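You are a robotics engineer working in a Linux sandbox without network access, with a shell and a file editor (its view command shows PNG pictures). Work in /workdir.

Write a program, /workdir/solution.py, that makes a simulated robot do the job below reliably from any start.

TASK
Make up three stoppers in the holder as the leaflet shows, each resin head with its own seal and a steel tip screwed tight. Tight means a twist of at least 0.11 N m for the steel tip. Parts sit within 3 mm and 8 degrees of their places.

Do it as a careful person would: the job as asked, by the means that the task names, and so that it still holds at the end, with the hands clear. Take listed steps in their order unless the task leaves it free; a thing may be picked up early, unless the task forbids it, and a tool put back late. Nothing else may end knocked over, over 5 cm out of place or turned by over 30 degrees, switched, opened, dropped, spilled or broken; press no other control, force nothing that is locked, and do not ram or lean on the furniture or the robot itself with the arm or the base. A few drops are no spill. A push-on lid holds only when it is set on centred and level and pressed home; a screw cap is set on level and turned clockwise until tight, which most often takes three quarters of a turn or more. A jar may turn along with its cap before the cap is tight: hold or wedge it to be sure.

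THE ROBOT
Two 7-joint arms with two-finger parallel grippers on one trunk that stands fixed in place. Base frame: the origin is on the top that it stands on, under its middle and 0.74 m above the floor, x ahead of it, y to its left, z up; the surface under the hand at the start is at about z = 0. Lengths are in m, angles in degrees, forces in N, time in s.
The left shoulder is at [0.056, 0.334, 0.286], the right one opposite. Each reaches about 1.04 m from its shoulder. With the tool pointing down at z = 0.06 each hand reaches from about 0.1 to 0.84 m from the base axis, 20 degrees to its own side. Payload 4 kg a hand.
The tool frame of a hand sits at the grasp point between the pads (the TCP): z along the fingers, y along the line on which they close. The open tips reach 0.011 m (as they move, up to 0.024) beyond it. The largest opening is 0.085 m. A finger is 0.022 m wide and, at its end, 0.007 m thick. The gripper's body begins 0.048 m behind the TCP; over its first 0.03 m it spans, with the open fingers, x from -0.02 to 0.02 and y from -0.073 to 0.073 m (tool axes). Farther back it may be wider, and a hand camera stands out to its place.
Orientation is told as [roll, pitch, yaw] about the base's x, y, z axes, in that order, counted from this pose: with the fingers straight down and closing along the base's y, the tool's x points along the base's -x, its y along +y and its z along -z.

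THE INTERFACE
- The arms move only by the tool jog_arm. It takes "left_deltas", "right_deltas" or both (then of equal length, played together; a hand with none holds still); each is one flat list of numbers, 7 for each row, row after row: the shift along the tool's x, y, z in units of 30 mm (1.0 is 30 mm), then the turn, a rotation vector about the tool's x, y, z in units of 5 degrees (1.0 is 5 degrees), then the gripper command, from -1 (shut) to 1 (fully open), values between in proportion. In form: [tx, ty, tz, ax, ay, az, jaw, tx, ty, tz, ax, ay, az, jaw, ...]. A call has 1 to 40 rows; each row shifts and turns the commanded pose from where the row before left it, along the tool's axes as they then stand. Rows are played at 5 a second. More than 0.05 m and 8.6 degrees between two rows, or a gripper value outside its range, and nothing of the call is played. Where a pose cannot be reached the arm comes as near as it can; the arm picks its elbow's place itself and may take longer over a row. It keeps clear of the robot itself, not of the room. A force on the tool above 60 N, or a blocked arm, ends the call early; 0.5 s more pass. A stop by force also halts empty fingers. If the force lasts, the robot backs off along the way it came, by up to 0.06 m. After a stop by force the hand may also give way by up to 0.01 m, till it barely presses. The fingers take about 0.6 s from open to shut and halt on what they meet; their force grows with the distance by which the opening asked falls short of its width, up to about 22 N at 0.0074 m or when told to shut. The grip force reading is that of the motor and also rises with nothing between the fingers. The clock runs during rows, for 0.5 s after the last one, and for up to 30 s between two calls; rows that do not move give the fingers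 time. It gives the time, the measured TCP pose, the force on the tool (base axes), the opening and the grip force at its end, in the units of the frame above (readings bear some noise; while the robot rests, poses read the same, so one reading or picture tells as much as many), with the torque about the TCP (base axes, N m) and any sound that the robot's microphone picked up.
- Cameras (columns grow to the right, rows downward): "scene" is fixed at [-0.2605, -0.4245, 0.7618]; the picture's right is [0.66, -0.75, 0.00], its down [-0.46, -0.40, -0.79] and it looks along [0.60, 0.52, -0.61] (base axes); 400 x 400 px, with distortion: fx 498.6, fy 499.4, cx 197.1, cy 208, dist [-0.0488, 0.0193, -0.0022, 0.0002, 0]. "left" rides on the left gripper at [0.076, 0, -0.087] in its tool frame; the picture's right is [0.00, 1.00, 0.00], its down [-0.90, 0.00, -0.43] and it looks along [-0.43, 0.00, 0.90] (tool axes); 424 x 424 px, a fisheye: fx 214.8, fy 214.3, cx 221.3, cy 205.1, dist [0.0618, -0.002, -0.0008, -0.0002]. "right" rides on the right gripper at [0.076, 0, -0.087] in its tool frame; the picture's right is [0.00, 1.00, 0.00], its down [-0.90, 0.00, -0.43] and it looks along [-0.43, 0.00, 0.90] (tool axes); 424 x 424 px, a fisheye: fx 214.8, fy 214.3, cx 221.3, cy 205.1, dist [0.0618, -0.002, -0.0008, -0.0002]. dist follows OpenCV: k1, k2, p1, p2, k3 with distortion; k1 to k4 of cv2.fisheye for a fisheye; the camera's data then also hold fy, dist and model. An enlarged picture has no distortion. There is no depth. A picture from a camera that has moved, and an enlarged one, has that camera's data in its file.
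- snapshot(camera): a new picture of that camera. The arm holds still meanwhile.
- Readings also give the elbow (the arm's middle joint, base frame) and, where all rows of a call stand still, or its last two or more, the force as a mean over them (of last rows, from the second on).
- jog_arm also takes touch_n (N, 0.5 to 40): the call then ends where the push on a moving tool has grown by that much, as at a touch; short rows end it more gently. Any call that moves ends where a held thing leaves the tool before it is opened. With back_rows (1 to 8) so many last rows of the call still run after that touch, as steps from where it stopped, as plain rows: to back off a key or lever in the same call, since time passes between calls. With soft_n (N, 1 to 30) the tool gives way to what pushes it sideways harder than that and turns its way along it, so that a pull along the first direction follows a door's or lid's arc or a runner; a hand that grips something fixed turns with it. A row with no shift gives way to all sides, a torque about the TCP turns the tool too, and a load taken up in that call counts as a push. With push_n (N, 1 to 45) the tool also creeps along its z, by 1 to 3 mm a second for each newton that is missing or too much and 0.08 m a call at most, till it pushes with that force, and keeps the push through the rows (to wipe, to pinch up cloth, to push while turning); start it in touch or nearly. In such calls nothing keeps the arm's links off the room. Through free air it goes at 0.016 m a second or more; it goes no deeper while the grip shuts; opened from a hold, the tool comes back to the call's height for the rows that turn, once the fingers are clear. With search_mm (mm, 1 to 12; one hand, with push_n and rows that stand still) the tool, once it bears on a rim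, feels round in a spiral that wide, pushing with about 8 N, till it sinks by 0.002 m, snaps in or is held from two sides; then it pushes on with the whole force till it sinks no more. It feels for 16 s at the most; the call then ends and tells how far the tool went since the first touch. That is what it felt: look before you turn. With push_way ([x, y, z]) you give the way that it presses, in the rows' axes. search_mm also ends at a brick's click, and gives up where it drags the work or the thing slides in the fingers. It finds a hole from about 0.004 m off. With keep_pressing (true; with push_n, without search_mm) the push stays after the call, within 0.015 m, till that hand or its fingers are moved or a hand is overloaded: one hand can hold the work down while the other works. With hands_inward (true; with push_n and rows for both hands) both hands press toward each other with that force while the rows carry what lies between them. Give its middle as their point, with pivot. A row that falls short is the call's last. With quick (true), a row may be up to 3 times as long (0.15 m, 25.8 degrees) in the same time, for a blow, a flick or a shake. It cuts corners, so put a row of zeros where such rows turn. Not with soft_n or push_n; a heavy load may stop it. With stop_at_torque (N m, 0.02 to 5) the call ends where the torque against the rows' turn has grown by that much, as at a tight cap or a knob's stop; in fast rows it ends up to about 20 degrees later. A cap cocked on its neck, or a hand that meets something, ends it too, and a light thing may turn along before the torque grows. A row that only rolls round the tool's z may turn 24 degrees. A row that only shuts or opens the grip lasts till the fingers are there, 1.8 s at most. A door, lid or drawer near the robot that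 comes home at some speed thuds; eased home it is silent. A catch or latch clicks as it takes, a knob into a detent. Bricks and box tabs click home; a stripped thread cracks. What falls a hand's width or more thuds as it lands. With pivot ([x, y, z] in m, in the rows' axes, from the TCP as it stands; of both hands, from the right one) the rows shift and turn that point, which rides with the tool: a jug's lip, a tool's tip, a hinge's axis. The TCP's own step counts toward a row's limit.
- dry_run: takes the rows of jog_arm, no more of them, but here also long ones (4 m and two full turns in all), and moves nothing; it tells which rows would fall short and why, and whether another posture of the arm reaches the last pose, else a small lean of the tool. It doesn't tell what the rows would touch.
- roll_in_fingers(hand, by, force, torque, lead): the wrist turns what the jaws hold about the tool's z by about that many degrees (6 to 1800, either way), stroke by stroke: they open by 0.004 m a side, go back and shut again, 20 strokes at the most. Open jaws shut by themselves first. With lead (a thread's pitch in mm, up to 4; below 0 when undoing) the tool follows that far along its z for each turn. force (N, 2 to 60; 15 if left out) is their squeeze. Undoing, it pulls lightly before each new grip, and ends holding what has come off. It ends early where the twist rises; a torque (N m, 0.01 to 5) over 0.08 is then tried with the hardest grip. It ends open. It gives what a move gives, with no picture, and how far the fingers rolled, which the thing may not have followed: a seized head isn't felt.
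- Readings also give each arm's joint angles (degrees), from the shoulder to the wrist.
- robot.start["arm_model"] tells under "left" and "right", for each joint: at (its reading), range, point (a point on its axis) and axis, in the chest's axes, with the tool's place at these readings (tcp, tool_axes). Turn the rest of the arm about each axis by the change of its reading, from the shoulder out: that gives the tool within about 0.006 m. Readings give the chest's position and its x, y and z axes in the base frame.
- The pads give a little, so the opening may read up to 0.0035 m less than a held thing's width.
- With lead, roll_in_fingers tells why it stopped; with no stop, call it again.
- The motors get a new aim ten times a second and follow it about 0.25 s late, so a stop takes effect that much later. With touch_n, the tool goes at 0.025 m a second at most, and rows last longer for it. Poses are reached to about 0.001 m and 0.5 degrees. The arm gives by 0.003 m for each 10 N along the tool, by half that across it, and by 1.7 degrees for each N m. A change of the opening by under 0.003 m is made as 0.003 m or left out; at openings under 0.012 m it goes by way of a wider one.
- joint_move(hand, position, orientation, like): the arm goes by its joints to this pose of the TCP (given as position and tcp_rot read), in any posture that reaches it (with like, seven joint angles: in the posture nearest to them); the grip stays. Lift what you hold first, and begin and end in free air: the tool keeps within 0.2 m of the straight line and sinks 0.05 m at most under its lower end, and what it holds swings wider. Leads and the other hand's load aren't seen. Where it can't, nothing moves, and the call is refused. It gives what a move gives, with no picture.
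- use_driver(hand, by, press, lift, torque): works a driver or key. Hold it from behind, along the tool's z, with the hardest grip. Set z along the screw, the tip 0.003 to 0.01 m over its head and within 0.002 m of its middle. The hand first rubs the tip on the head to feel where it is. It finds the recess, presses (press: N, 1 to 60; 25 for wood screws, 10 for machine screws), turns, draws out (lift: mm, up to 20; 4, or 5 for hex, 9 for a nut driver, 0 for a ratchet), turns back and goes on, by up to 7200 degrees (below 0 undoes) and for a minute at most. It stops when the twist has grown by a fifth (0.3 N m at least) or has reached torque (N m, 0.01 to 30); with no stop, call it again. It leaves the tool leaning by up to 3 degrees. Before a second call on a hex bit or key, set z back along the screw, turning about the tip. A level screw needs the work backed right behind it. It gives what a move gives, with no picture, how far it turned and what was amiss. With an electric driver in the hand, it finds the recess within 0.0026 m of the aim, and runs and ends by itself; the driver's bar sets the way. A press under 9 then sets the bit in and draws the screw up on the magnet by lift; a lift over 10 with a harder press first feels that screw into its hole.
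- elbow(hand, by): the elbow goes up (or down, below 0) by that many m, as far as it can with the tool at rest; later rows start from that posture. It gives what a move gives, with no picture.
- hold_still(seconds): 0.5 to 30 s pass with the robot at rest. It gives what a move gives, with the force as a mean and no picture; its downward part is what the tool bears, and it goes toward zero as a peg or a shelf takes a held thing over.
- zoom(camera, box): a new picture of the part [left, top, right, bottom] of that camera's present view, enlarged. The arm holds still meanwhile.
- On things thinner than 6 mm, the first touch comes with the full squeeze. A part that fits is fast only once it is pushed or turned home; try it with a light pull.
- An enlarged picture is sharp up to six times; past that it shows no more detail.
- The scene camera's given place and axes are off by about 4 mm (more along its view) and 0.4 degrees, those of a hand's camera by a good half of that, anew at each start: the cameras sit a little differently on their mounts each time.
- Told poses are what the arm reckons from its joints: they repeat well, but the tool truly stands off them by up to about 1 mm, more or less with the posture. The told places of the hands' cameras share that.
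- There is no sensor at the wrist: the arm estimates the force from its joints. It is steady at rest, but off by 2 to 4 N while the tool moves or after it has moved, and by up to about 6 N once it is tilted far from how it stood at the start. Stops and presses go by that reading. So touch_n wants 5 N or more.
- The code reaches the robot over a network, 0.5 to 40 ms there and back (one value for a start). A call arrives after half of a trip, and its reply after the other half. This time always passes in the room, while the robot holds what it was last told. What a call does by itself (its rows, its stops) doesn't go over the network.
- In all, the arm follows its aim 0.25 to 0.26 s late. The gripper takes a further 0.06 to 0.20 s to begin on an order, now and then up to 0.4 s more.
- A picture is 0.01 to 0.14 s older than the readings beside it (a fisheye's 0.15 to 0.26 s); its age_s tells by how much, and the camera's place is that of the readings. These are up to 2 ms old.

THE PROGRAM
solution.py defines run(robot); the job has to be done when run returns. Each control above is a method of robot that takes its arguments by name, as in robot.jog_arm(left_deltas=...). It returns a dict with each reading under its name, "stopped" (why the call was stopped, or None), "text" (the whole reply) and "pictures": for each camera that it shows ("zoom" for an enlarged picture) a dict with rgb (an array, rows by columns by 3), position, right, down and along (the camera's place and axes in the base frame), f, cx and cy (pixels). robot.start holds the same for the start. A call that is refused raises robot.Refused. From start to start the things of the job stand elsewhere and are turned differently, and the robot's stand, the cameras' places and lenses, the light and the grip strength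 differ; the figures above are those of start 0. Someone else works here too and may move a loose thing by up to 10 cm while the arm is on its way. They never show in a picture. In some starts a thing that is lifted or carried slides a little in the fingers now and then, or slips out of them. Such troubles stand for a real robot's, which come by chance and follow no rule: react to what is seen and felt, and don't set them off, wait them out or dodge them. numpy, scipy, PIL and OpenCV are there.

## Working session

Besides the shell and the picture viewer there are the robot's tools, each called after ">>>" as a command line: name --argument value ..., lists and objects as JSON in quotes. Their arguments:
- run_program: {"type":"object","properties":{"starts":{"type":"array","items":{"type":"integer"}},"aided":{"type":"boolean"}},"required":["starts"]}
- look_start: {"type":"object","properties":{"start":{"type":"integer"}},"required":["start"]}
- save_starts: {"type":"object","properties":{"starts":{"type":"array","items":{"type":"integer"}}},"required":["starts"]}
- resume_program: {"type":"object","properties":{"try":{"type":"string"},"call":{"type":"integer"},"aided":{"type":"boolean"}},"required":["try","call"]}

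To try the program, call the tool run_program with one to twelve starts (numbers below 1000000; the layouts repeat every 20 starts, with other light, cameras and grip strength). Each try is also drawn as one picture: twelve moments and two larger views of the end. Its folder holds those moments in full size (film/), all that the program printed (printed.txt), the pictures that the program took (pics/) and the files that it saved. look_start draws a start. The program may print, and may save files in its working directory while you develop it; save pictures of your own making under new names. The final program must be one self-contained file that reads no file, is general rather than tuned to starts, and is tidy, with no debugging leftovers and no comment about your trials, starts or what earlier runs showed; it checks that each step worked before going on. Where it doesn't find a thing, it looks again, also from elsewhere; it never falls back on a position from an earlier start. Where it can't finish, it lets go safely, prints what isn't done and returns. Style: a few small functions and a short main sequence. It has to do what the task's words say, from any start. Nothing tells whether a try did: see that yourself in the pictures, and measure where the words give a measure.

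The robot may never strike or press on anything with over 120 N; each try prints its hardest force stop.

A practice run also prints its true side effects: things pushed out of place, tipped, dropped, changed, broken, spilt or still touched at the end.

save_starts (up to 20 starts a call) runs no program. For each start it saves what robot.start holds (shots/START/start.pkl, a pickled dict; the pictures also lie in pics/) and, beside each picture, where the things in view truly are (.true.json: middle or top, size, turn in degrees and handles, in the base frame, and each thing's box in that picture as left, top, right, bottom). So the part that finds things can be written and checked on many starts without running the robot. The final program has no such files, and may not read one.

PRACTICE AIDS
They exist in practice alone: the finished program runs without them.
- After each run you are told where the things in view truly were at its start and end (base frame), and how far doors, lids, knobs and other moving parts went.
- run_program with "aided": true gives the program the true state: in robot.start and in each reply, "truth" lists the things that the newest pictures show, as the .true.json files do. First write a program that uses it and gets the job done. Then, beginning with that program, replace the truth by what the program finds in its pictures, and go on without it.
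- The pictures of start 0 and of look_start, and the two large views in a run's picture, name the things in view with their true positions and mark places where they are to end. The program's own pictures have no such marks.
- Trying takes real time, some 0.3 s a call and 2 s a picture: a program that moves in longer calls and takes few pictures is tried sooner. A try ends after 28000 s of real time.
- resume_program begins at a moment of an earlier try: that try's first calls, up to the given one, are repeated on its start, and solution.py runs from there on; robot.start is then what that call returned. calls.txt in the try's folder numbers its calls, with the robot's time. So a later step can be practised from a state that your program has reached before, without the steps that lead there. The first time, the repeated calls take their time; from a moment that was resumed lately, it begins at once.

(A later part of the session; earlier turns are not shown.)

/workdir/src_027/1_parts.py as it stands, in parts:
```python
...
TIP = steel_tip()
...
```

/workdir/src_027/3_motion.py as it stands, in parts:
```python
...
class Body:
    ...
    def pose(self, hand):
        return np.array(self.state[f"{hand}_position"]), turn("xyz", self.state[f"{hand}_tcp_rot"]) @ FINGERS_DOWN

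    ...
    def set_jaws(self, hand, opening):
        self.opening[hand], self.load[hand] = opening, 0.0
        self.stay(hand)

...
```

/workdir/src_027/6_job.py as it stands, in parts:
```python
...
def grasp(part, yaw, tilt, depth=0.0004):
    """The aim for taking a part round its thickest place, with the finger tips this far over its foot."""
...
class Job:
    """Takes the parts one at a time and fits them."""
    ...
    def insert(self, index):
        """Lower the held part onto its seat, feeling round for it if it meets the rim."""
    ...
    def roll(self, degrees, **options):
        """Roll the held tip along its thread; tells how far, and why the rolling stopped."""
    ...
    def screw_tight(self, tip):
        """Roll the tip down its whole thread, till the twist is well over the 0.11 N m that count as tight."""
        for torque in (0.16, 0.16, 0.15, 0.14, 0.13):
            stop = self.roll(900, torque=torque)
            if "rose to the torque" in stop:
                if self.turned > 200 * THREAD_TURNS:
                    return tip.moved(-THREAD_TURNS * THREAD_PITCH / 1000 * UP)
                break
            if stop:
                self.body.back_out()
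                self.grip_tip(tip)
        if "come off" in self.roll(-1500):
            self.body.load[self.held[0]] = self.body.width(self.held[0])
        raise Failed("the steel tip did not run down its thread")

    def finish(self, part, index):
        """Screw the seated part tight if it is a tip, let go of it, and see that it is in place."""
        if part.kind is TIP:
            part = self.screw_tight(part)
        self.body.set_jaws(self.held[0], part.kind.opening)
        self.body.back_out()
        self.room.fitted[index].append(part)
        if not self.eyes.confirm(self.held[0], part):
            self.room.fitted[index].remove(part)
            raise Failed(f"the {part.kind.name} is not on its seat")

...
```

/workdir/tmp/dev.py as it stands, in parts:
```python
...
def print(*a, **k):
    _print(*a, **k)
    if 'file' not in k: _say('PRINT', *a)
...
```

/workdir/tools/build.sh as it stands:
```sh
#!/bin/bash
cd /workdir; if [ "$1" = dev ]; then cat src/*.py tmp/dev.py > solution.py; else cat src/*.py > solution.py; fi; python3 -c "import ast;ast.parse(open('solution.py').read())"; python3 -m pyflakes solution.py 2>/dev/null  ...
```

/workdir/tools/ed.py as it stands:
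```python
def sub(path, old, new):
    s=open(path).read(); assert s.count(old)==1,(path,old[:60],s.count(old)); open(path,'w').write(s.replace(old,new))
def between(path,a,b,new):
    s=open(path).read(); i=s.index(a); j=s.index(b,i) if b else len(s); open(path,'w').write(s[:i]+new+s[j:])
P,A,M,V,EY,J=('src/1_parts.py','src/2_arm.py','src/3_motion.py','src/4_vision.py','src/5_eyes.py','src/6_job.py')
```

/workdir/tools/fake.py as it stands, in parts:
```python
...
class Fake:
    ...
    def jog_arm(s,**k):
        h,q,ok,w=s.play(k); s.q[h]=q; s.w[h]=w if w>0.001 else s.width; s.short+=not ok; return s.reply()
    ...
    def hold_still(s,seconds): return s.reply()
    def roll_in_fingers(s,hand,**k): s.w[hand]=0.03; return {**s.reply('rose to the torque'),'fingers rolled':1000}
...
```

>>> run_program --starts '[20,21,22,24,25,27,29,30,32,33]'

```text
start 20: the program ran to its end; ended at 846 s after 310 calls; force stops 0; side effects: none; picture: runs/028_start20/film.png
truly, at the start (base frame, m): square resin head middle [0.222, -0.009, 0.028], turned 30.0 degrees; ribbed seal middle [0.257, -0.366, 0.011], turned -1.0 degrees; six-sided resin head middle [0.284, 0.217, 0.028], turned 38.0 degrees; ribbed seal middle [0.412, -0.201, 0.011], turned 92.0 degrees; eight-sided resin head middle [0.399, 0.282, 0.028], turned -58.0 degrees; ribbed seal middle [0.535, -0.158, 0.011], turned -112.0 degrees; steel tip middle [0.423, -0.08, 0.009], turned -143.0 degrees; steel tip middle [0.211, 0.058, 0.009], turned 143.0 degrees; steel tip middle [0.335, -0.228, 0.009], turned -74.0 degrees; leaflet middle [0.591, 0.118, 0.133], turned -96.0 degrees; pouring funnel middle [0.44, 0.46, 0.027], turned 90.0 degrees; funnel block middle [0.44, 0.46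, 0.01], turned -90.0 degrees; thumb nut middle [0.335, 0.42, 0.008], turned 90.0 degrees; ball stopper pattern middle [0.345, 0.495, 0.022], turned -90.0 degrees; thumb nut middle [0.265, 0.42, 0.008], turned 90.0 degrees; locating dome middle [0.475, 0.54, 0.009], turned 90.0 degrees
truly, at the end (base frame, m): square resin head middle [0.32, 0.097, 0.043], turned 1.0 degrees; ribbed seal middle [0.32, 0.097, 0.052], turned -30.0 degrees; six-sided resin head middle [0.32, 0.025, 0.043], turned 30.0 degrees; ribbed seal middle [0.32, 0.026, 0.052], turned 105.0 degrees; eight-sided resin head middle [0.32, -0.047, 0.043], turned -135.0 degrees; ribbed seal middle [0.32, -0.047, 0.052], turned -82.0 degrees; steel tip middle [0.32, 0.025, 0.078], turned 147.0 degrees; steel tip middle [0.32, 0.097, 0.078], turned -86.0 degrees; steel tip middle [0.32, -0.047, 0.078], turned 133.0 degrees; faceted stopper pattern middle [0.265, 0.575, 0.023], turned -90.0 degrees; pointed stopper pattern middle [0.265, 0.495, 0.025], turned -90.0 degrees
All three stoppers are made up.

start 21: the program ran to its end; ended at 1002 s after 390 calls; force stops 0; side effects: none; picture: runs/028_start21/film.png
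truly, at the start (base frame, m): square resin head middle [0.235, 0.017, 0.028], turned 83.0 degrees; ribbed seal middle [0.26, -0.393, 0.011], turned -134.0 degrees; six-sided resin head middle [0.357, 0.091, 0.028], turned 38.0 degrees; ribbed seal middle [0.341, -0.212, 0.011], turned -171.0 degrees; eight-sided resin head middle [0.166, -0.071, 0.028], turned -168.0 degrees; ribbed seal middle [0.102, -0.396, 0.011], turned -100.0 degrees; steel tip middle [0.35, -0.28, 0.009], turned -130.0 degrees; steel tip middle [0.097, -0.182, 0.009], turned 68.0 degrees; steel tip middle [0.34, -0.501, 0.009], turned -152.0 degrees; lid middle [0.565, -0.705, 0.173], turned -115.0 degrees; leaflet middle [0.507, -0.107, 0.133], turned -93.0 degrees; spray can middle [0.565, -0.705, 0.089], turned -115.0 degrees; gloss paint tin middle [0.535, -0.825, 0.059], turned -80.0 degrees; pouring funnel middle [0.34, 0.21, 0.027], turned 90.0 degrees; funnel block middle [0.34, 0.21, 0.01], turned -90.0 degrees
truly, at the end (base frame, m): square resin head middle [0.22, -0.153, 0.043], turned 92.0 degrees; ribbed seal middle [0.22, -0.153, 0.052], turned -103.0 degrees; six-sided resin head middle [0.22, -0.225, 0.043], turned 31.0 degrees; ribbed seal middle [0.22, -0.225, 0.052], turned 173.0 degrees; eight-sided resin head middle [0.22, -0.297, 0.043], turned -137.0 degrees; ribbed seal middle [0.22, -0.297, 0.052], turned -63.0 degrees; steel tip middle [0.22, -0.225, 0.078], turned 79.0 degrees; steel tip middle [0.22, -0.153, 0.078], turned 51.0 degrees; steel tip middle [0.22, -0.297, 0.078], turned -117.0 degrees; mould box base middle [0.22, 0.545, 0.049], turned -90.0 degrees; faceted stopper pattern middle [0.165, 0.325, 0.023], turned -90.0 degrees
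Trying again: the six-sided head is no longer where it was.
All three stoppers are made up.

start 22: the program ran to its end; ended at 906 s after 351 calls; force stops 0; side effects: none; picture: runs/028_start22/film.png
truly, at the start (base frame, m): square resin head middle [0.072, -0.088, 0.028], turned 134.0 degrees; ribbed seal middle [0.345, -0.332, 0.011], turned -35.0 degrees; six-sided resin head middle [0.12, 0.04, 0.028], turned 116.0 degrees; ribbed seal middle [0.335, -0.221, 0.011], turned 122.0 degrees; eight-sided resin head middle [0.144, -0.1, 0.028], turned -120.0 degrees; ribbed seal middle [0.14, -0.232, 0.011], turned 65.0 degrees; steel tip middle [0.268, -0.458, 0.009], turned -32.0 degrees; steel tip middle [0.299, 0.115, 0.009], turned -145.0 degrees; steel tip middle [0.163, -0.291, 0.009], turned -165.0 degrees; lid middle [0.565, -0.705, 0.173], turned -115.0 degrees; spray can middle [0.565, -0.705, 0.089], turned -115.0 degrees; leaflet middle [0.515, -0.238, 0.133], turned -90.0 degrees; gloss paint tin middle [0.535, -0.825, 0.059], turned -80.0 degrees; pouring funnel middle [0.34, 0.21, 0.027], turned 90.0 degrees; thumb nut middle [0.235, 0.17, 0.008], turned 90.0 degrees; funnel block middle [0.34, 0.21, 0.01], turned -90.0 degrees
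truly, at the end (base frame, m): square resin head middle [0.22, -0.153, 0.043], turned -180.0 degrees; ribbed seal middle [0.22, -0.153, 0.052], turned -65.0 degrees; six-sided resin head middle [0.22, -0.225, 0.043], turned 150.0 degrees; ribbed seal middle [0.22, -0.225, 0.052], turned 121.0 degrees; eight-sided resin head middle [0.22, -0.297, 0.043], turned -90.0 degrees; ribbed seal middle [0.221, -0.297, 0.052], turned 79.0 degrees; steel tip middle [0.22, -0.225, 0.078], turned -73.0 degrees; steel tip middle [0.22, -0.297, 0.078], turned 106.0 degrees; steel tip middle [0.22, -0.153, 0.078], turned 39.0 degrees; mould box base middle [0.22, 0.545, 0.049], turned -90.0 degrees; faceted stopper pattern middle [0.165, 0.325, 0.023], turned -90.0 degrees
All three stoppers are made up.

start 24: the program ran to its end; ended at 947 s after 370 calls; force stops 0; side effects: none; picture: runs/028_start24/film.png
truly, at the start (base frame, m): square resin head middle [0.131, -0.059, 0.028], turned 70.0 degrees; ribbed seal middle [0.137, -0.349, 0.011], turned 59.0 degrees; six-sided resin head middle [0.308, 0.041, 0.028], turned -50.0 degrees; ribbed seal middle [0.342, -0.133, 0.011], turned 18.0 degrees; eight-sided resin head middle [0.132, 0.018, 0.028], turned -107.0 degrees; ribbed seal middle [0.143, -0.251, 0.011], turned -37.0 degrees; steel tip middle [0.311, -0.333, 0.009], turned -179.0 degrees; steel tip middle [0.069, -0.091, 0.009], turned 69.0 degrees; steel tip middle [0.339, -0.056, 0.009], turned -15.0 degrees; leaflet middle [0.52, -0.13, 0.133], turned -91.0 degrees; lid middle [0.565, -0.655, 0.173], turned -115.0 degrees; spray can middle [0.565, -0.655, 0.089], turned -115.0 degrees; pouring funnel middle [0.34, 0.26, 0.027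], turned 90.0 degrees; funnel block middle [0.34, 0.26, 0.01], turned -90.0 degrees; thumb nut middle [0.235, 0.22, 0.008], turned 90.0 degrees; thumb nut middle [0.165, 0.22, 0.008], turned 90.0 degrees
truly, at the end (base frame, m): square resin head middle [0.22, -0.103, 0.043], turned 91.0 degrees; ribbed seal middle [0.22, -0.103, 0.052], turned 45.0 degrees; six-sided resin head middle [0.22, -0.175, 0.043], turned -90.0 degrees; ribbed seal middle [0.22, -0.175, 0.052], turned 2.0 degrees; eight-sided resin head middle [0.22, -0.247, 0.043], turned -91.0 degrees; ribbed seal middle [0.22, -0.247, 0.052], turned -21.0 degrees; steel tip middle [0.22, -0.247, 0.078], turned 21.0 degrees; steel tip middle [0.22, -0.175, 0.078], turned 25.0 degrees; steel tip middle [0.22, -0.103, 0.078], turned 29.0 degrees; mould box base middle [0.22, 0.595, 0.049], turned -90.0 degrees; faceted stopper pattern middle [0.165, 0.375, 0.023], turned -90.0 degrees; pointed stopper pattern middle [0.165, 0.295, 0.025], turned -90.0 degrees; drum stopper pattern middle [0.245, 0.375, 0.02], turned -90.0 degrees
Trying again: the steel tip is no longer where it was.
All three stoppers are made up.

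start 25: the program ran to its end; ended at 834 s after 322 calls; force stops 0; side effects: none; picture: runs/028_start25/film.png
truly, at the start (base frame, m): square resin head middle [0.427, 0.142, 0.028], turned 74.0 degrees; ribbed seal middle [0.389, -0.194, 0.011], turned -51.0 degrees; six-sided resin head middle [0.26, 0.17, 0.028], turned 120.0 degrees; ribbed seal middle [0.235, 0.015, 0.011], turned 157.0 degrees; eight-sided resin head middle [0.304, 0.243, 0.028], turned -154.0 degrees; ribbed seal middle [0.403, -0.077, 0.011], turned 66.0 degrees; steel tip middle [0.367, -0.129, 0.009], turned -116.0 degrees; steel tip middle [0.234, -0.049, 0.009], turned 141.0 degrees; steel tip middle [0.242, -0.196, 0.009], turned 72.0 degrees; pouring funnel middle [0.44, 0.46, 0.027], turned 90.0 degrees; funnel block middle [0.44, 0.46, 0.01], turned -90.0 degrees; thumb nut middle [0.335, 0.42, 0.008], turned 90.0 degrees; leaflet middle [0.602, 0.015, 0.133], turned -92.0 degrees; ball stopper pattern middle [0.345, 0.495, 0.022], turned -90.0 degrees; thumb nut middle [0.265, 0.42, 0.008], turned 90.0 degrees; locating dome middle [0.475, 0.54, 0.009], turned 90.0 degrees
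truly, at the end (base frame, m): square resin head middle [0.32, 0.097, 0.043], turned 92.0 degrees; ribbed seal middle [0.32, 0.098, 0.052], turned -23.0 degrees; six-sided resin head middle [0.32, 0.025, 0.043], turned 89.0 degrees; ribbed seal middle [0.32, 0.026, 0.052], turned 145.0 degrees; eight-sided resin head middle [0.32, -0.047, 0.043], turned -137.0 degrees; ribbed seal middle [0.32, -0.047, 0.052], turned 80.0 degrees; steel tip middle [0.32, 0.025, 0.078], turned 124.0 degrees; steel tip middle [0.32, 0.097, 0.078], turned 125.0 degrees; steel tip middle [0.32, -0.047, 0.078], turned -87.0 degrees; faceted stopper pattern middle [0.265, 0.575, 0.023], turned -90.0 degrees; pointed stopper pattern middle [0.265, 0.495, 0.025], turned -90.0 degrees
Trying again: the eight-sided head is no longer where it was.
Trying again: the part slipped in the fingers.
All three stoppers are made up.

start 27: the program ran to its end; ended at 858 s after 331 calls; force stops 0; side effects: none; picture: runs/028_start27/film.png
truly, at the start (base frame, m): square resin head middle [0.364, 0.093, 0.028], turned 76.0 degrees; ribbed seal middle [0.176, 0.003, 0.011], turned 29.0 degrees; six-sided resin head middle [0.19, 0.197, 0.028], turned 59.0 degrees; ribbed seal middle [0.348, -0.081, 0.011], turned -3.0 degrees; eight-sided resin head middle [0.332, 0.213, 0.028], turned 127.0 degrees; ribbed seal middle [0.283, -0.205, 0.011], turned 27.0 degrees; steel tip middle [0.12, -0.062, 0.009], turned 13.0 degrees; steel tip middle [0.23, 0.253, 0.009], turned 136.0 degrees; steel tip middle [0.208, -0.182, 0.009], turned -7.0 degrees; leaflet middle [0.556, -0.026, 0.133], turned -86.0 degrees; pouring funnel middle [0.39, 0.41, 0.027], turned 90.0 degrees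; funnel block middle [0.39, 0.41, 0.01], turned -90.0 degrees; thumb nut middle [0.285, 0.37, 0.008], turned 90.0 degrees; locating dome middle [0.425, 0.49, 0.009], turned 90.0 degrees; ball stopper pattern middle [0.295, 0.445, 0.022], turned -90.0 degrees; locating dome middle [0.37, 0.49, 0.009], turned 90.0 degrees
truly, at the end (base frame, m): square resin head middle [0.27, 0.047, 0.043], turned 92.0 degrees; ribbed seal middle [0.27, 0.047, 0.052], turned 1.0 degrees; six-sided resin head middle [0.27, -0.025, 0.043], turned 30.0 degrees; ribbed seal middle [0.27, -0.025, 0.052], turned 13.0 degrees; eight-sided resin head middle [0.27, -0.097, 0.043], turned 89.0 degrees; ribbed seal middle [0.27, -0.097, 0.052], turned 40.0 degrees; steel tip middle [0.27, 0.047, 0.078], turned 70.0 degrees; steel tip middle [0.27, -0.097, 0.078], turned -87.0 degrees; steel tip middle [0.27, -0.025, 0.078], turned 63.0 degrees; faceted stopper pattern middle [0.215, 0.525, 0.023], turned -90.0 degrees; pointed stopper pattern middle [0.215, 0.445, 0.025], turned -90.0 degrees; thumb nut middle [0.215, 0.37, 0.008], turned 90.0 degrees; drum stopper pattern middle [0.295, 0.525, 0.02], turned -90.0 degrees
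Trying again: the black seal is no longer where it was.
All three stoppers are made up.

start 29: the program ran to its end; ended at 1037 s after 401 calls; force stops 0; side effects: none; picture: runs/028_start29/film.png
truly, at the start (base frame, m): square resin head middle [0.29, 0.176, 0.028], turned 62.0 degrees; ribbed seal middle [0.351, -0.159, 0.011], turned 70.0 degrees; six-sided resin head middle [0.401, 0.191, 0.028], turned -178.0 degrees; ribbed seal middle [0.168, 0.091, 0.011], turned 132.0 degrees; eight-sided resin head middle [0.147, -0.126, 0.028], turned -87.0 degrees; ribbed seal middle [0.238, -0.341, 0.011], turned 159.0 degrees; steel tip middle [0.409, -0.002, 0.009], turned -32.0 degrees; steel tip middle [0.379, -0.286, 0.009], turned -18.0 degrees; steel tip middle [0.398, -0.223, 0.009], turned 175.0 degrees; leaflet middle [0.564, -0.025, 0.133], turned -90.0 degrees; pouring funnel middle [0.39, 0.41, 0.027], turned 90.0 degrees; funnel block middle [0.39, 0.41, 0.01], turned -90.0 degrees; thumb nut middle [0.285, 0.37, 0.008], turned 90.0 degrees; lid middle [0.615, -0.505, 0.173], turned -115.0 degrees; thumb nut middle [0.215, 0.37, 0.008], turned 90.0 degrees; ball stopper pattern middle [0.295, 0.445, 0.022], turned -90.0 degrees
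truly, at the end (base frame, m): square resin head middle [0.27, 0.047, 0.043], turned 90.0 degrees; ribbed seal middle [0.27, 0.047, 0.052], turned 72.0 degrees; six-sided resin head middle [0.27, -0.025, 0.043], turned -149.0 degrees; ribbed seal middle [0.27, -0.025, 0.052], turned 137.0 degrees; eight-sided resin head middle [0.27, -0.097, 0.043], turned -91.0 degrees; ribbed seal middle [0.27, -0.097, 0.052], turned 117.0 degrees; steel tip middle [0.27, 0.047, 0.078], turned 19.0 degrees; steel tip middle [0.27, -0.097, 0.078], turned -162.0 degrees; steel tip middle [0.27, -0.025, 0.078], turned 15.0 degrees; faceted stopper pattern middle [0.215, 0.525, 0.023], turned -90.0 degrees; pointed stopper pattern middle [0.215, 0.445, 0.025], turned -90.0 degrees; thumb nut middle [0.215, 0.37, 0.008], turned 90.0 degrees; drum stopper pattern middle [0.295, 0.525, 0.02], turned -90.0 degrees
Trying again: the part slipped in the fingers.
Trying again: the part slipped in the fingers.
All three stoppers are made up.

start 30: the program ran to its end; ended at 859 s after 327 calls; force stops 0; side effects: none; picture: runs/028_start30/film.png
truly, at the start (base frame, m): square resin head middle [0.375, -0.002, 0.028], turned -53.0 degrees; ribbed seal middle [0.26, -0.446, 0.011], turned -84.0 degrees; six-sided resin head middle [0.224, -0.046, 0.028], turned 156.0 degrees; ribbed seal middle [0.319, -0.352, 0.011], turned 18.0 degrees; eight-sided resin head middle [0.46, 0.041, 0.028], turned -100.0 degrees; ribbed seal middle [0.208, -0.209, 0.011], turned -152.0 degrees; steel tip middle [0.394, -0.059, 0.009], turned -44.0 degrees; steel tip middle [0.2, -0.164, 0.009], turned -70.0 degrees; steel tip middle [0.114, -0.195, 0.009], turned 117.0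 degrees; leaflet middle [0.587, -0.273, 0.133], turned -82.0 degrees; pouring funnel middle [0.44, 0.26, 0.027], turned 90.0 degrees; funnel block middle [0.44, 0.26, 0.01], turned -90.0 degrees; thumb nut middle [0.335, 0.22, 0.008], turned 90.0 degrees; locating dome middle [0.475, 0.34, 0.009], turned 90.0 degrees; ball stopper pattern middle [0.345, 0.295, 0.022], turned -90.0 degrees; locating dome middle [0.42, 0.34, 0.009], turned 90.0 degrees
truly, at the end (base frame, m): square resin head middle [0.32, -0.103, 0.043], turned -89.0 degrees; ribbed seal middle [0.32, -0.103, 0.052], turned -85.0 degrees; six-sided resin head middle [0.32, -0.175, 0.043], turned 149.0 degrees; ribbed seal middle [0.32, -0.175, 0.052], turned 17.0 degrees; eight-sided resin head middle [0.32, -0.247, 0.043], turned -90.0 degrees; ribbed seal middle [0.32, -0.247, 0.052], turned -123.0 degrees; steel tip middle [0.32, -0.247, 0.078], turned 156.0 degrees; steel tip middle [0.32, -0.103, 0.078], turned 76.0 degrees; steel tip middle [0.32, -0.175, 0.078], turned 37.0 degrees
All three stoppers are made up.

start 32: the program ran to its end; ended at 984 s after 367 calls; force stops 0; side effects: none; picture: runs/028_start32/film.png
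truly, at the start (base frame, m): square resin head middle [0.425, -0.091, 0.028], turned -164.0 degrees; ribbed seal middle [0.248, -0.381, 0.011], turned 117.0 degrees; six-sided resin head middle [0.333, 0.128, 0.028], turned 83.0 degrees; ribbed seal middle [0.378, -0.446, 0.011], turned -7.0 degrees; eight-sided resin head middle [0.142, -0.133, 0.028], turned -173.0 degrees; ribbed seal middle [0.248, -0.219, 0.011], turned -129.0 degrees; steel tip middle [0.44, -0.035, 0.009], turned 138.0 degrees; steel tip middle [0.293, -0.312, 0.009], turned 69.0 degrees; steel tip middle [0.217, -0.266, 0.009], turned 161.0 degrees; lid middle [0.665, -0.605, 0.173], turned -115.0 degrees; spray can middle [0.665, -0.605, 0.089], turned -115.0 degrees; leaflet middle [0.616, -0.195, 0.133], turned -90.0 degrees; gloss paint tin middle [0.635, -0.725, 0.059], turned -80.0 degrees; pouring funnel middle [0.44, 0.31, 0.027], turned 90.0 degrees; funnel block middle [0.44, 0.31, 0.01], turned -90.0 degrees
truly, at the end (base frame, m): square resin head middle [0.32, -0.053, 0.043], turned -178.0 degrees; ribbed seal middle [0.32, -0.052, 0.052], turned 104.0 degrees; six-sided resin head middle [0.32, -0.125, 0.043], turned 91.0 degrees; ribbed seal middle [0.32, -0.125, 0.052], turned -8.0 degrees; eight-sided resin head middle [0.32, -0.197, 0.043], turned -135.0 degrees; ribbed seal middle [0.32, -0.196, 0.052], turned -100.0 degrees; steel tip middle [0.32, -0.053, 0.078], turned 79.0 degrees; steel tip middle [0.32, -0.197, 0.078], turned -118.0 degrees; steel tip middle [0.32, -0.125, 0.078], turned -166.0 degrees; faceted stopper pattern middle [0.265, 0.425, 0.023], turned -90.0 degrees
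Trying again: the part slipped in the fingers.
Trying again: the part slipped in the fingers.
Trying again: the part slipped in the fingers.
All three stoppers are made up.

start 33: the program ran to its end; ended at 844 s after 316 calls; force stops 0; side effects: none; picture: runs/028_start33/film.png
truly, at the start (base frame, m): square resin head middle [0.247, -0.301, 0.028], turned -152.0 degrees; ribbed seal middle [0.208, -0.137, 0.011], turned 48.0 degrees; six-sided resin head middle [0.449, -0.089, 0.028], turned -76.0 degrees; ribbed seal middle [0.27, -0.381, 0.011], turned -76.0 degrees; eight-sided resin head middle [0.22, -0.229, 0.028], turned 147.0 degrees; ribbed seal middle [0.477, -0.285, 0.011], turned -1.0 degrees; steel tip middle [0.333, -0.503, 0.009], turned -147.0 degrees; steel tip middle [0.412, -0.46, 0.009], turned 30.0 degrees; steel tip middle [0.203, -0.412, 0.009], turned -123.0 degrees; lid middle [0.665, -0.705, 0.173], turned -115.0 degrees; spray can middle [0.665, -0.705, 0.089], turned -115.0 degrees; leaflet middle [0.615, -0.263, 0.133], turned -89.0 degrees; gloss paint tin middle [0.635, -0.825, 0.059], turned -80.0 degrees; pouring funnel middle [0.44, 0.21, 0.027], turned 90.0 degrees; funnel block middle [0.44, 0.21, 0.01], turned -90.0 degrees; thumb nut middle [0.335, 0.17, 0.008], turned 90.0 degrees
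truly, at the end (base frame, m): square resin head middle [0.32, -0.153, 0.043], turned -180.0 degrees; ribbed seal middle [0.32, -0.153, 0.052], turned 64.0 degrees; six-sided resin head middle [0.32, -0.225, 0.043], turned -89.0 degrees; ribbed seal middle [0.32, -0.224, 0.052], turned -45.0 degrees; eight-sided resin head middle [0.32, -0.297, 0.043], turned 179.0 degrees; ribbed seal middle [0.32, -0.297, 0.052], turned -4.0 degrees; steel tip middle [0.32, -0.297, 0.078], turned 84.0 degrees; steel tip middle [0.32, -0.225, 0.078], turned 119.0 degrees; steel tip middle [0.32, -0.153, 0.078], turned 105.0 degrees
Trying again: the square head is no longer where it was.
All three stoppers are made up.
```

```bash
cd /workdir; cat runs/028*/log.txt | grep "roll_in_fingers" | sed -E 's/.*(\{[^}]*\}).*F \[[^]]*\]/\1/' | sort | uniq -c; cat runs/028*/log.txt | grep -o "fingers rolled: [0-9.-]*.*rose" | awk '{print $3}' | sort -n | tr '\n' ' '; echo; grep -c "REFUSED" runs/028*/log.txt | tr '\n' ' '; grep -h "CONFIRM" runs/028*/log.txt | awk '{print $(NF-2)}' | sort -n | head -5 | tr '\n' ' '; grep -n roll_in runs/028_start30/calls.txt | tail -2; grep roll_in runs/028_start30/log.txt | tail -1 | cut -c1-150; ls runs/028_start30/film | tail -4
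```

```text
     30 {'by': 900, 'torque': 0.16}  
     30 {'by': 900, 'torque': 0.16} the twist at the wrist rose to the torque asked for 
161.0 165.0 171.0 173.0 173.0 173.0 175.0 181.0 182.0 182.0 187.0 189.0 189.0 190.0 190.0 190.0 193.0 198.0 200.0 200.0 200.0 205.0 219.0 219.0 225.0 246.0 251.0 252.0 303.0 313.0 
runs/028_start20/log.txt:0 runs/028_start21/log.txt:0 runs/028_start22/log.txt:0 runs/028_start24/log.txt:0 runs/028_start25/log.txt:0 runs/028_start27/log.txt:0 runs/028_start29/log.txt:0 runs/028_start30/log.txt:0 runs/028_start32/log.txt:0 runs/028_start33/log.txt:0 0.43 0.43 0.46 0.46 0.46 318:318 808.7 s roll_in_fingers
319:319 843.2 s roll_in_fingers
[319] roll_in_fingers left {'by': 900, 'torque': 0.16} t=843 [320.4, -246.7, 89.8] [-1, 1, 88] w 29.5 F [-0.5, 0.8, -1.0] the twist at the wrist rose 
08_400s.png
09_550s.png
10_809s.png
11_859s.png
```

View /workdir/runs/028_start32/film.png

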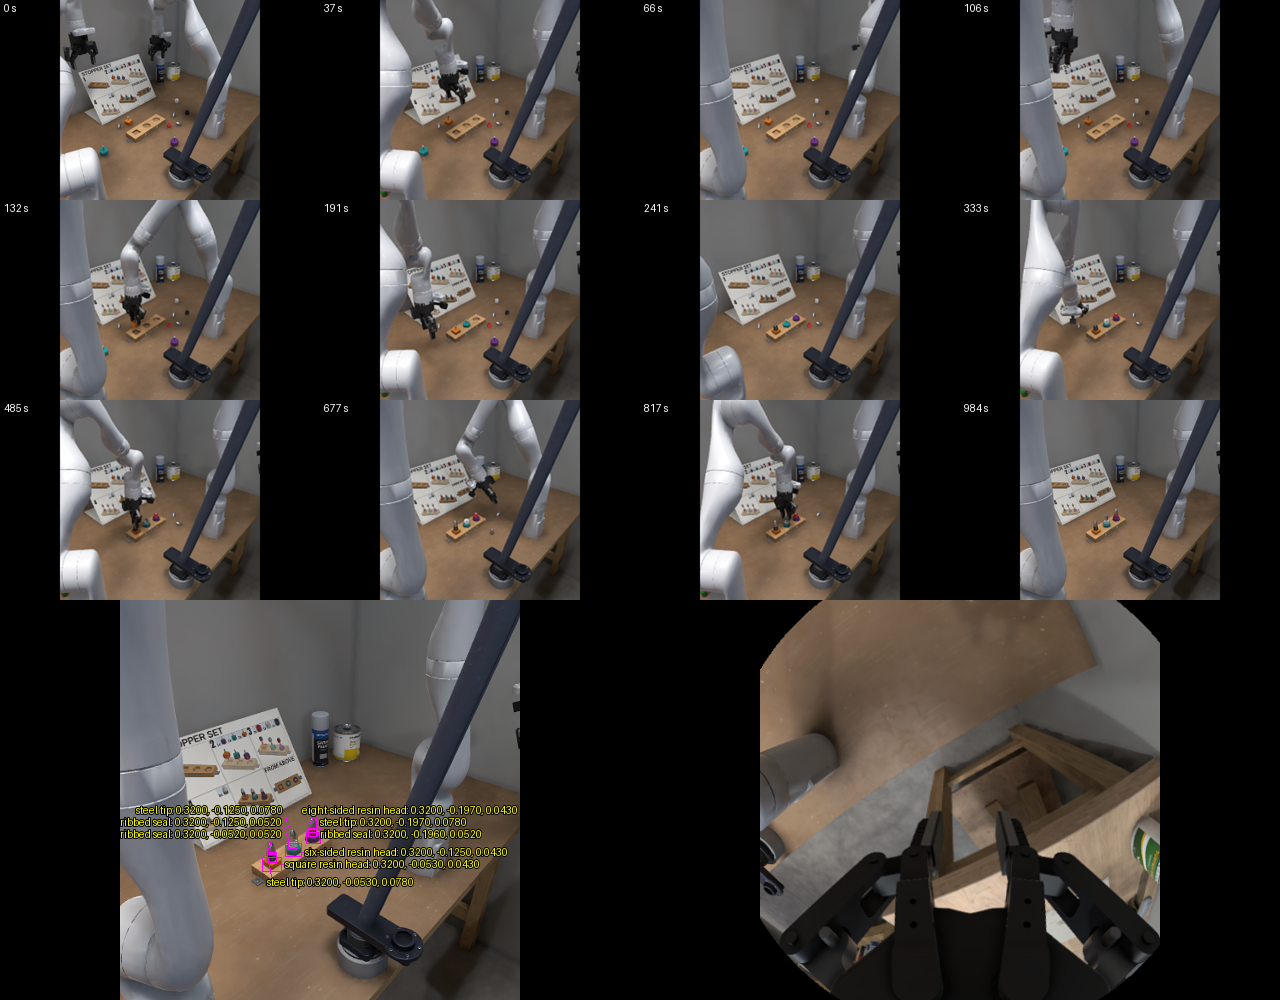

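```bash
cd /workdir && cat > solution.py <<'EOF'
def show(r):
    T={t['name'][:5]:t['yaw'] for t in r.get('truth') or [] if t['centre'][2]>0.04 and abs(t['centre'][1]+0.247)<0.02}
    print(round(r['left_tcp_rot'][2],1), 'Tz', r['left_wrist_torque'][2], T)
def run(robot):
    show(robot.jog_arm(left_deltas=[0,0,0,0,0,0,-1]*4))
    for i in range(9):
        show(robot.jog_arm(left_deltas=[0,0,0,0,0,0.3,-1]+[0,0,0,0,0,0,-1]*3))
EOF
```

```text
(no output)
```

>>> resume_program --try "028_start30" --call 319 --aided true

```text
start 30: the program ran to its end; ended at 856 s after 10 calls; force stops 0; side effects: st tip0 is still touched; picture: runs/029_start30/film.png
truly, at the start (base frame, m): square resin head middle [0.375, -0.002, 0.028], turned -53.0 degrees; ribbed seal middle [0.26, -0.446, 0.011], turned -84.0 degrees; six-sided resin head middle [0.224, -0.046, 0.028], turned 156.0 degrees; ribbed seal middle [0.319, -0.352, 0.011], turned 18.0 degrees; eight-sided resin head middle [0.46, 0.041, 0.028], turned -100.0 degrees; ribbed seal middle [0.208, -0.209, 0.011], turned -152.0 degrees; steel tip middle [0.394, -0.059, 0.009], turned -44.0 degrees; steel tip middle [0.2, -0.164, 0.009], turned -70.0 degrees; steel tip middle [0.114, -0.195, 0.009], turned 117.0 degrees; leaflet middle [0.587, -0.273, 0.133], turned -82.0 degrees; pouring funnel middle [0.44, 0.26, 0.027], turned 90.0 degrees; funnel block middle [0.44, 0.26, 0.01], turned -90.0 degrees; thumb nut middle [0.335, 0.22, 0.008], turned 90.0 degrees; locating dome middle [0.475, 0.34, 0.009], turned 90.0 degrees; ball stopper pattern middle [0.345, 0.295, 0.022], turned -90.0 degrees; locating dome middle [0.42, 0.34, 0.009], turned 90.0 degrees
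truly, at the end (base frame, m): square resin head middle [0.32, -0.103, 0.043], turned -89.0 degrees; ribbed seal middle [0.32, -0.103, 0.052], turned -85.0 degrees; six-sided resin head middle [0.32, -0.175, 0.043], turned 149.0 degrees; ribbed seal middle [0.32, -0.175, 0.052], turned 17.0 degrees; eight-sided resin head middle [0.32, -0.247, 0.043], turned -94.0 degrees; ribbed seal middle [0.32, -0.247, 0.052], turned -128.0 degrees; steel tip middle [0.32, -0.247, 0.078], turned 149.0 degrees; steel tip middle [0.32, -0.103, 0.078], turned 76.0 degrees; steel tip middle [0.32, -0.175, 0.078], turned 37.0 degrees; leaflet middle [0.587, -0.273, 0.133], turned -82.0 degrees
88.0 Tz 0.0 {'eight': -90.0, 'ribbe': -123.0, 'steel': 156.0}
86.5 Tz -0.01 {'eight': -92.0, 'ribbe': -124.0, 'steel': 154.0}
85.0 Tz 0.1 {'eight': -93.0, 'ribbe': -126.0, 'steel': 152.0}
83.7 Tz 0.03 {'eight': -94.0, 'ribbe': -127.0, 'steel': 151.0}
82.3 Tz 0.27 {'eight': -95.0, 'ribbe': -127.0, 'steel': 151.0}
80.9 Tz 0.24 {'eight': -95.0, 'ribbe': -127.0, 'steel': 151.0}
79.4 Tz 0.27 {'eight': -94.0, 'ribbe': -127.0, 'steel': 150.0}
77.9 Tz 0.07 {'eight': -94.0, 'ribbe': -128.0, 'steel': 150.0}
76.4 Tz 0.13 {'eight': -94.0, 'ribbe': -128.0, 'steel': 150.0}
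74.9 Tz 0.1 {'eight': -94.0, 'ribbe': -128.0, 'steel': 149.0}
```

```bash
cd /workdir && cat > solution.py <<'EOF'
import numpy as np
def run(robot):
    S=robot.start; h=min(('left','right'),key=lambda h:S[h+'_position'][2]); y=S[h+'_position'][1]; out=[]
    def step(d,n=8):
        r=robot.jog_arm(**{h+'_deltas':[0,0,0,0,0,d/5,-1]+[0,0,0,0,0,0,-1]*2})
        T={t['name'][-4:]:t['yaw'] for t in r.get('truth') or [] if t['centre'][2]>0.04 and abs(t['centre'][1]-y)<0.02}
        tz=[robot.hold_still(seconds=2)[h+'_wrist_torque'][2] for _ in range(n)]
        out.append(f"{(T[' tip']-T['head'])%360:.0f}:{np.mean(tz):.3f}"); return tz
    step(0); print('sd',np.std(step(0,16)))
    for i in range(5): step(-6,4)
    out.append('|')
    for i in range(16): step(3)
    print(' '.join(out))
EOF
grep -l "rolled: 161" runs/028*/log.txt; grep -h "rolled: 161" runs/028*/log.txt | cut -c1-40
```

```text
runs/028_start30/log.txt
[278]     fingers rolled: 161.0 | stroke
```

>>> resume_program --try "028_start30" --call 319 --aided true

```text
start 30: the program ran to its end; ended at 1299 s after 195 calls; force stops 0; side effects: st tip0 is still touched; picture: runs/030_start30/film.png
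truly, at the start (base frame, m): square resin head middle [0.375, -0.002, 0.028], turned -53.0 degrees; ribbed seal middle [0.26, -0.446, 0.011], turned -84.0 degrees; six-sided resin head middle [0.224, -0.046, 0.028], turned 156.0 degrees; ribbed seal middle [0.319, -0.352, 0.011], turned 18.0 degrees; eight-sided resin head middle [0.46, 0.041, 0.028], turned -100.0 degrees; ribbed seal middle [0.208, -0.209, 0.011], turned -152.0 degrees; steel tip middle [0.394, -0.059, 0.009], turned -44.0 degrees; steel tip middle [0.2, -0.164, 0.009], turned -70.0 degrees; steel tip middle [0.114, -0.195, 0.009], turned 117.0 degrees; leaflet middle [0.587, -0.273, 0.133], turned -82.0 degrees; pouring funnel middle [0.44, 0.26, 0.027], turned 90.0 degrees; funnel block middle [0.44, 0.26, 0.01], turned -90.0 degrees; thumb nut middle [0.335, 0.22, 0.008], turned 90.0 degrees; locating dome middle [0.475, 0.34, 0.009], turned 90.0 degrees; ball stopper pattern middle [0.345, 0.295, 0.022], turned -90.0 degrees; locating dome middle [0.42, 0.34, 0.009], turned 90.0 degrees
truly, at the end (base frame, m): square resin head middle [0.32, -0.103, 0.043], turned -89.0 degrees; ribbed seal middle [0.32, -0.103, 0.052], turned -85.0 degrees; six-sided resin head middle [0.32, -0.175, 0.043], turned 149.0 degrees; ribbed seal middle [0.32, -0.175, 0.052], turned 17.0 degrees; eight-sided resin head middle [0.32, -0.247, 0.043], turned -94.0 degrees; ribbed seal middle [0.32, -0.247, 0.052], turned -129.0 degrees; steel tip middle [0.32, -0.247, 0.078], turned 149.0 degrees; steel tip middle [0.32, -0.103, 0.078], turned 76.0 degrees; steel tip middle [0.32, -0.175, 0.078], turned 37.0 degrees; leaflet middle [0.587, -0.273, 0.133], turned -82.0 degrees
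sd 0.005590169943749474
246:-0.005 246:-0.013 246:0.033 247:-0.003 249:0.030 256:-0.005 262:0.085 | 262:0.176 262:0.028 261:0.149 259:0.041 256:0.014 254:0.116 252:0.141 250:0.076 249:0.253 248:0.171 246:-0.020 246:0.061 244:0.036 244:0.167 243:0.046 243:0.180
```

```bash
cd /workdir && cat > solution.py <<'EOF'
def run(robot):
    S=robot.start; h=min(('left','right'),key=lambda h:S[h+'_position'][2]); y=S[h+'_position'][1]
    def rel():
        r=robot.snapshot(camera=h); T={t['name'][-4:]:t['yaw'] for t in r.get('truth') or [] if t['centre'][2]>0.04 and abs(t['centre'][1]-y)<0.02}
        return (T[' tip']-T['head'])%360
    print('tip on head', rel())
    for q in (0.11,0.13,0.15,0.17,0.19,0.25):
        r=robot.roll_in_fingers(hand=h,by=120,torque=q,lead=1.0); print(q, rel(), r['stopped'])
EOF
```

```text
(no output)
```

>>> resume_program --try "028_start30" --call 278 --aided true

```text
start 30: the program ran to its end; ended at 761 s after 13 calls; force stops 0; side effects: none; picture: runs/031_start30/film.png
truly, at the start (base frame, m): square resin head middle [0.375, -0.002, 0.028], turned -53.0 degrees; ribbed seal middle [0.26, -0.446, 0.011], turned -84.0 degrees; six-sided resin head middle [0.224, -0.046, 0.028], turned 156.0 degrees; ribbed seal middle [0.319, -0.352, 0.011], turned 18.0 degrees; eight-sided resin head middle [0.46, 0.041, 0.028], turned -100.0 degrees; ribbed seal middle [0.208, -0.209, 0.011], turned -152.0 degrees; steel tip middle [0.394, -0.059, 0.009], turned -44.0 degrees; steel tip middle [0.2, -0.164, 0.009], turned -70.0 degrees; steel tip middle [0.114, -0.195, 0.009], turned 117.0 degrees; leaflet middle [0.587, -0.273, 0.133], turned -82.0 degrees; pouring funnel middle [0.44, 0.26, 0.027], turned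 90.0 degrees; funnel block middle [0.44, 0.26, 0.01], turned -90.0 degrees; thumb nut middle [0.335, 0.22, 0.008], turned 90.0 degrees; locating dome middle [0.475, 0.34, 0.009], turned 90.0 degrees; ball stopper pattern middle [0.345, 0.295, 0.022], turned -90.0 degrees; locating dome middle [0.42, 0.34, 0.009], turned 90.0 degrees
truly, at the end (base frame, m): square resin head middle [0.32, -0.103, 0.043], turned -89.0 degrees; ribbed seal middle [0.32, -0.103, 0.052], turned -85.0 degrees; six-sided resin head middle [0.32, -0.175, 0.043], turned 147.0 degrees; ribbed seal middle [0.32, -0.175, 0.052], turned 14.0 degrees; eight-sided resin head middle [0.32, -0.247, 0.043], turned -90.0 degrees; ribbed seal middle [0.32, -0.248, 0.052], turned -122.0 degrees; steel tip middle [0.38, 0.02, 0.009], turned -140.0 degrees; steel tip middle [0.32, -0.103, 0.078], turned 76.0 degrees; steel tip middle [0.32, -0.175, 0.078], turned 27.0 degrees; leaflet middle [0.587, -0.273, 0.133], turned -82.0 degrees; thumb nut middle [0.335, 0.22, 0.008], turned 90.0 degrees; thumb nut middle [0.265, 0.22, 0.008], turned 90.0 degrees
tip on head 248.0
0.11 247.0 the twist at the wrist rose to the torque asked for
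0.13 243.0 the twist at the wrist rose to the torque asked for
0.15 243.0 the twist at the wrist rose to the torque asked for
0.17 241.0 the twist at the wrist rose to the torque asked for
0.19 241.0 the twist at the wrist rose to the torque asked for
0.25 240.0 None
```

```bash
cd /workdir; cat > solution.py <<'EOF'
import numpy as np
def run(robot):
    S=robot.start; h=min(('left','right'),key=lambda h:S[h+'_position'][2]); y=S[h+'_position'][1]; out=[]
    jog=lambda rows: robot.jog_arm(**{h+'_deltas':rows})
    def step(d,n):
        r=jog([0,0,0,0,0,d/5/max(1,abs(d)//4),-1]*max(1,abs(d)//4)+[0,0,0,0,0,0,-1]*2)
        T={t['name'][-4:]:t['yaw'] for t in r.get('truth') or [] if t['centre'][2]>0.04 and abs(t['centre'][1]-y)<0.02}
        tz=[r[h+'_wrist_torque'][2]]+[jog([0,0,0.01*(-1)**i,0,0,0,-1])[h+'_wrist_torque'][2] for i in range(n)]
        out.append(f"{r[h+'_tcp_rot'][2]:.0f}>{(T[' tip']-T['head'])%360:.0f}:{np.mean(tz):.2f}")
    step(0,0); step(0,0); step(-64,0); step(12,0)
    out.append('|')
    for i in range(13): step(6,10)
    print(' '.join(out))
EOF
```

```text
(no output)
```

>>> resume_program --try "028_start30" --call 278 --aided true

```text
start 30: the program ran to its end; ended at 784 s after 147 calls; force stops 0; side effects: st tip2 is still touched; picture: runs/032_start30/film.png
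truly, at the start (base frame, m): square resin head middle [0.375, -0.002, 0.028], turned -53.0 degrees; ribbed seal middle [0.26, -0.446, 0.011], turned -84.0 degrees; six-sided resin head middle [0.224, -0.046, 0.028], turned 156.0 degrees; ribbed seal middle [0.319, -0.352, 0.011], turned 18.0 degrees; eight-sided resin head middle [0.46, 0.041, 0.028], turned -100.0 degrees; ribbed seal middle [0.208, -0.209, 0.011], turned -152.0 degrees; steel tip middle [0.394, -0.059, 0.009], turned -44.0 degrees; steel tip middle [0.2, -0.164, 0.009], turned -70.0 degrees; steel tip middle [0.114, -0.195, 0.009], turned 117.0 degrees; leaflet middle [0.587, -0.273, 0.133], turned -82.0 degrees; pouring funnel middle [0.44, 0.26, 0.027], turned 90.0 degrees; funnel block middle [0.44, 0.26, 0.01], turned -90.0 degrees; thumb nut middle [0.335, 0.22, 0.008], turned 90.0 degrees; locating dome middle [0.475, 0.34, 0.009], turned 90.0 degrees; ball stopper pattern middle [0.345, 0.295, 0.022], turned -90.0 degrees; locating dome middle [0.42, 0.34, 0.009], turned 90.0 degrees
truly, at the end (base frame, m): square resin head middle [0.32, -0.103, 0.043], turned -89.0 degrees; ribbed seal middle [0.32, -0.103, 0.052], turned -85.0 degrees; six-sided resin head middle [0.32, -0.175, 0.043], turned 147.0 degrees; ribbed seal middle [0.32, -0.175, 0.052], turned 14.0 degrees; eight-sided resin head middle [0.32, -0.247, 0.043], turned -90.0 degrees; ribbed seal middle [0.32, -0.248, 0.052], turned -122.0 degrees; steel tip middle [0.38, 0.02, 0.009], turned -140.0 degrees; steel tip middle [0.32, -0.103, 0.078], turned 76.0 degrees; steel tip middle [0.32, -0.175, 0.078], turned 28.0 degrees; leaflet middle [0.587, -0.273, 0.133], turned -82.0 degrees; thumb nut middle [0.335, 0.22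, 0.008], turned 90.0 degrees; thumb nut middle [0.265, 0.22, 0.008], turned 90.0 degrees
-35>248:-0.03 -35>248:-0.03 29>296:-0.02 17>290:0.03 | 11>284:-0.04 5>278:0.11 -1>272:0.14 -7>266:0.09 -13>260:0.03 -19>254:-0.03 -25>249:0.11 -31>245:0.04 -36>242:0.07 -43>242:0.04 -49>242:0.12 -55>241:0.01 -61>241:0.12
```

```bash
cd /workdir && cat > tmp/e14.py <<'EOF'
import sys; sys.path.insert(0,'tools')
from ed import *
sub(J,'''        """Roll the tip down its whole thread, till the twist is well over the 0.11 N m that count as tight."""
''','''        """Roll the tip down its whole thread, till the twist reads well over the 0.11 N m that count as tight."""
''')
sub(J,'''    def finish(self, part, index):''','''    def nip_up(self, tip):
        """The twist is read only roughly, so take the tip by its knurl and turn on till the hardest grip slips."""
        body, hand = self.body, self.held[0]
        body.set_jaws(hand, TIP.opening)
        body.jog(hand, np.r_[body.pose(hand)[0][:2], grasp(tip, 0, 0, TIP.grip).place[2]], step=0.003, touch_n=7)
        self.roll(45, force=60, torque=0.3)

    def finish(self, part, index):''')
sub(J,'''            part = self.screw_tight(part)
''','''            part = self.screw_tight(part)
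            self.nip_up(part)
''')
EOF
python3 tmp/e14.py; tools/build.sh dev; cat > tmp/tight.py <<'EOF'
_on=Job.nip_up
def _nip(j,tip):
    hand=j.held[0]
    def rel():
        r=j.body.robot.snapshot(camera=hand); T={t['name'][-4:]:t['yaw'] for t in r.get('truth') or [] if t['centre'][2]>0.04 and np.hypot(*(t['centre']-tip.foot)[:2])<0.02}
        return T[' tip']-T['head']
    a=[rel()]; _on(j,tip); a.append(rel()); s=j.roll(45,torque=0.14); a.append(rel()); _on(j,tip); a.append(rel())
    print('TIGHT moved by nip, by 0.14 check, by second nip:',((-np.diff(a)+180)%360-180).tolist(),s[:30])
Job.nip_up=_nip
EOF
cat tmp/tight.py >> solution.py
```

```text
(no output)
```

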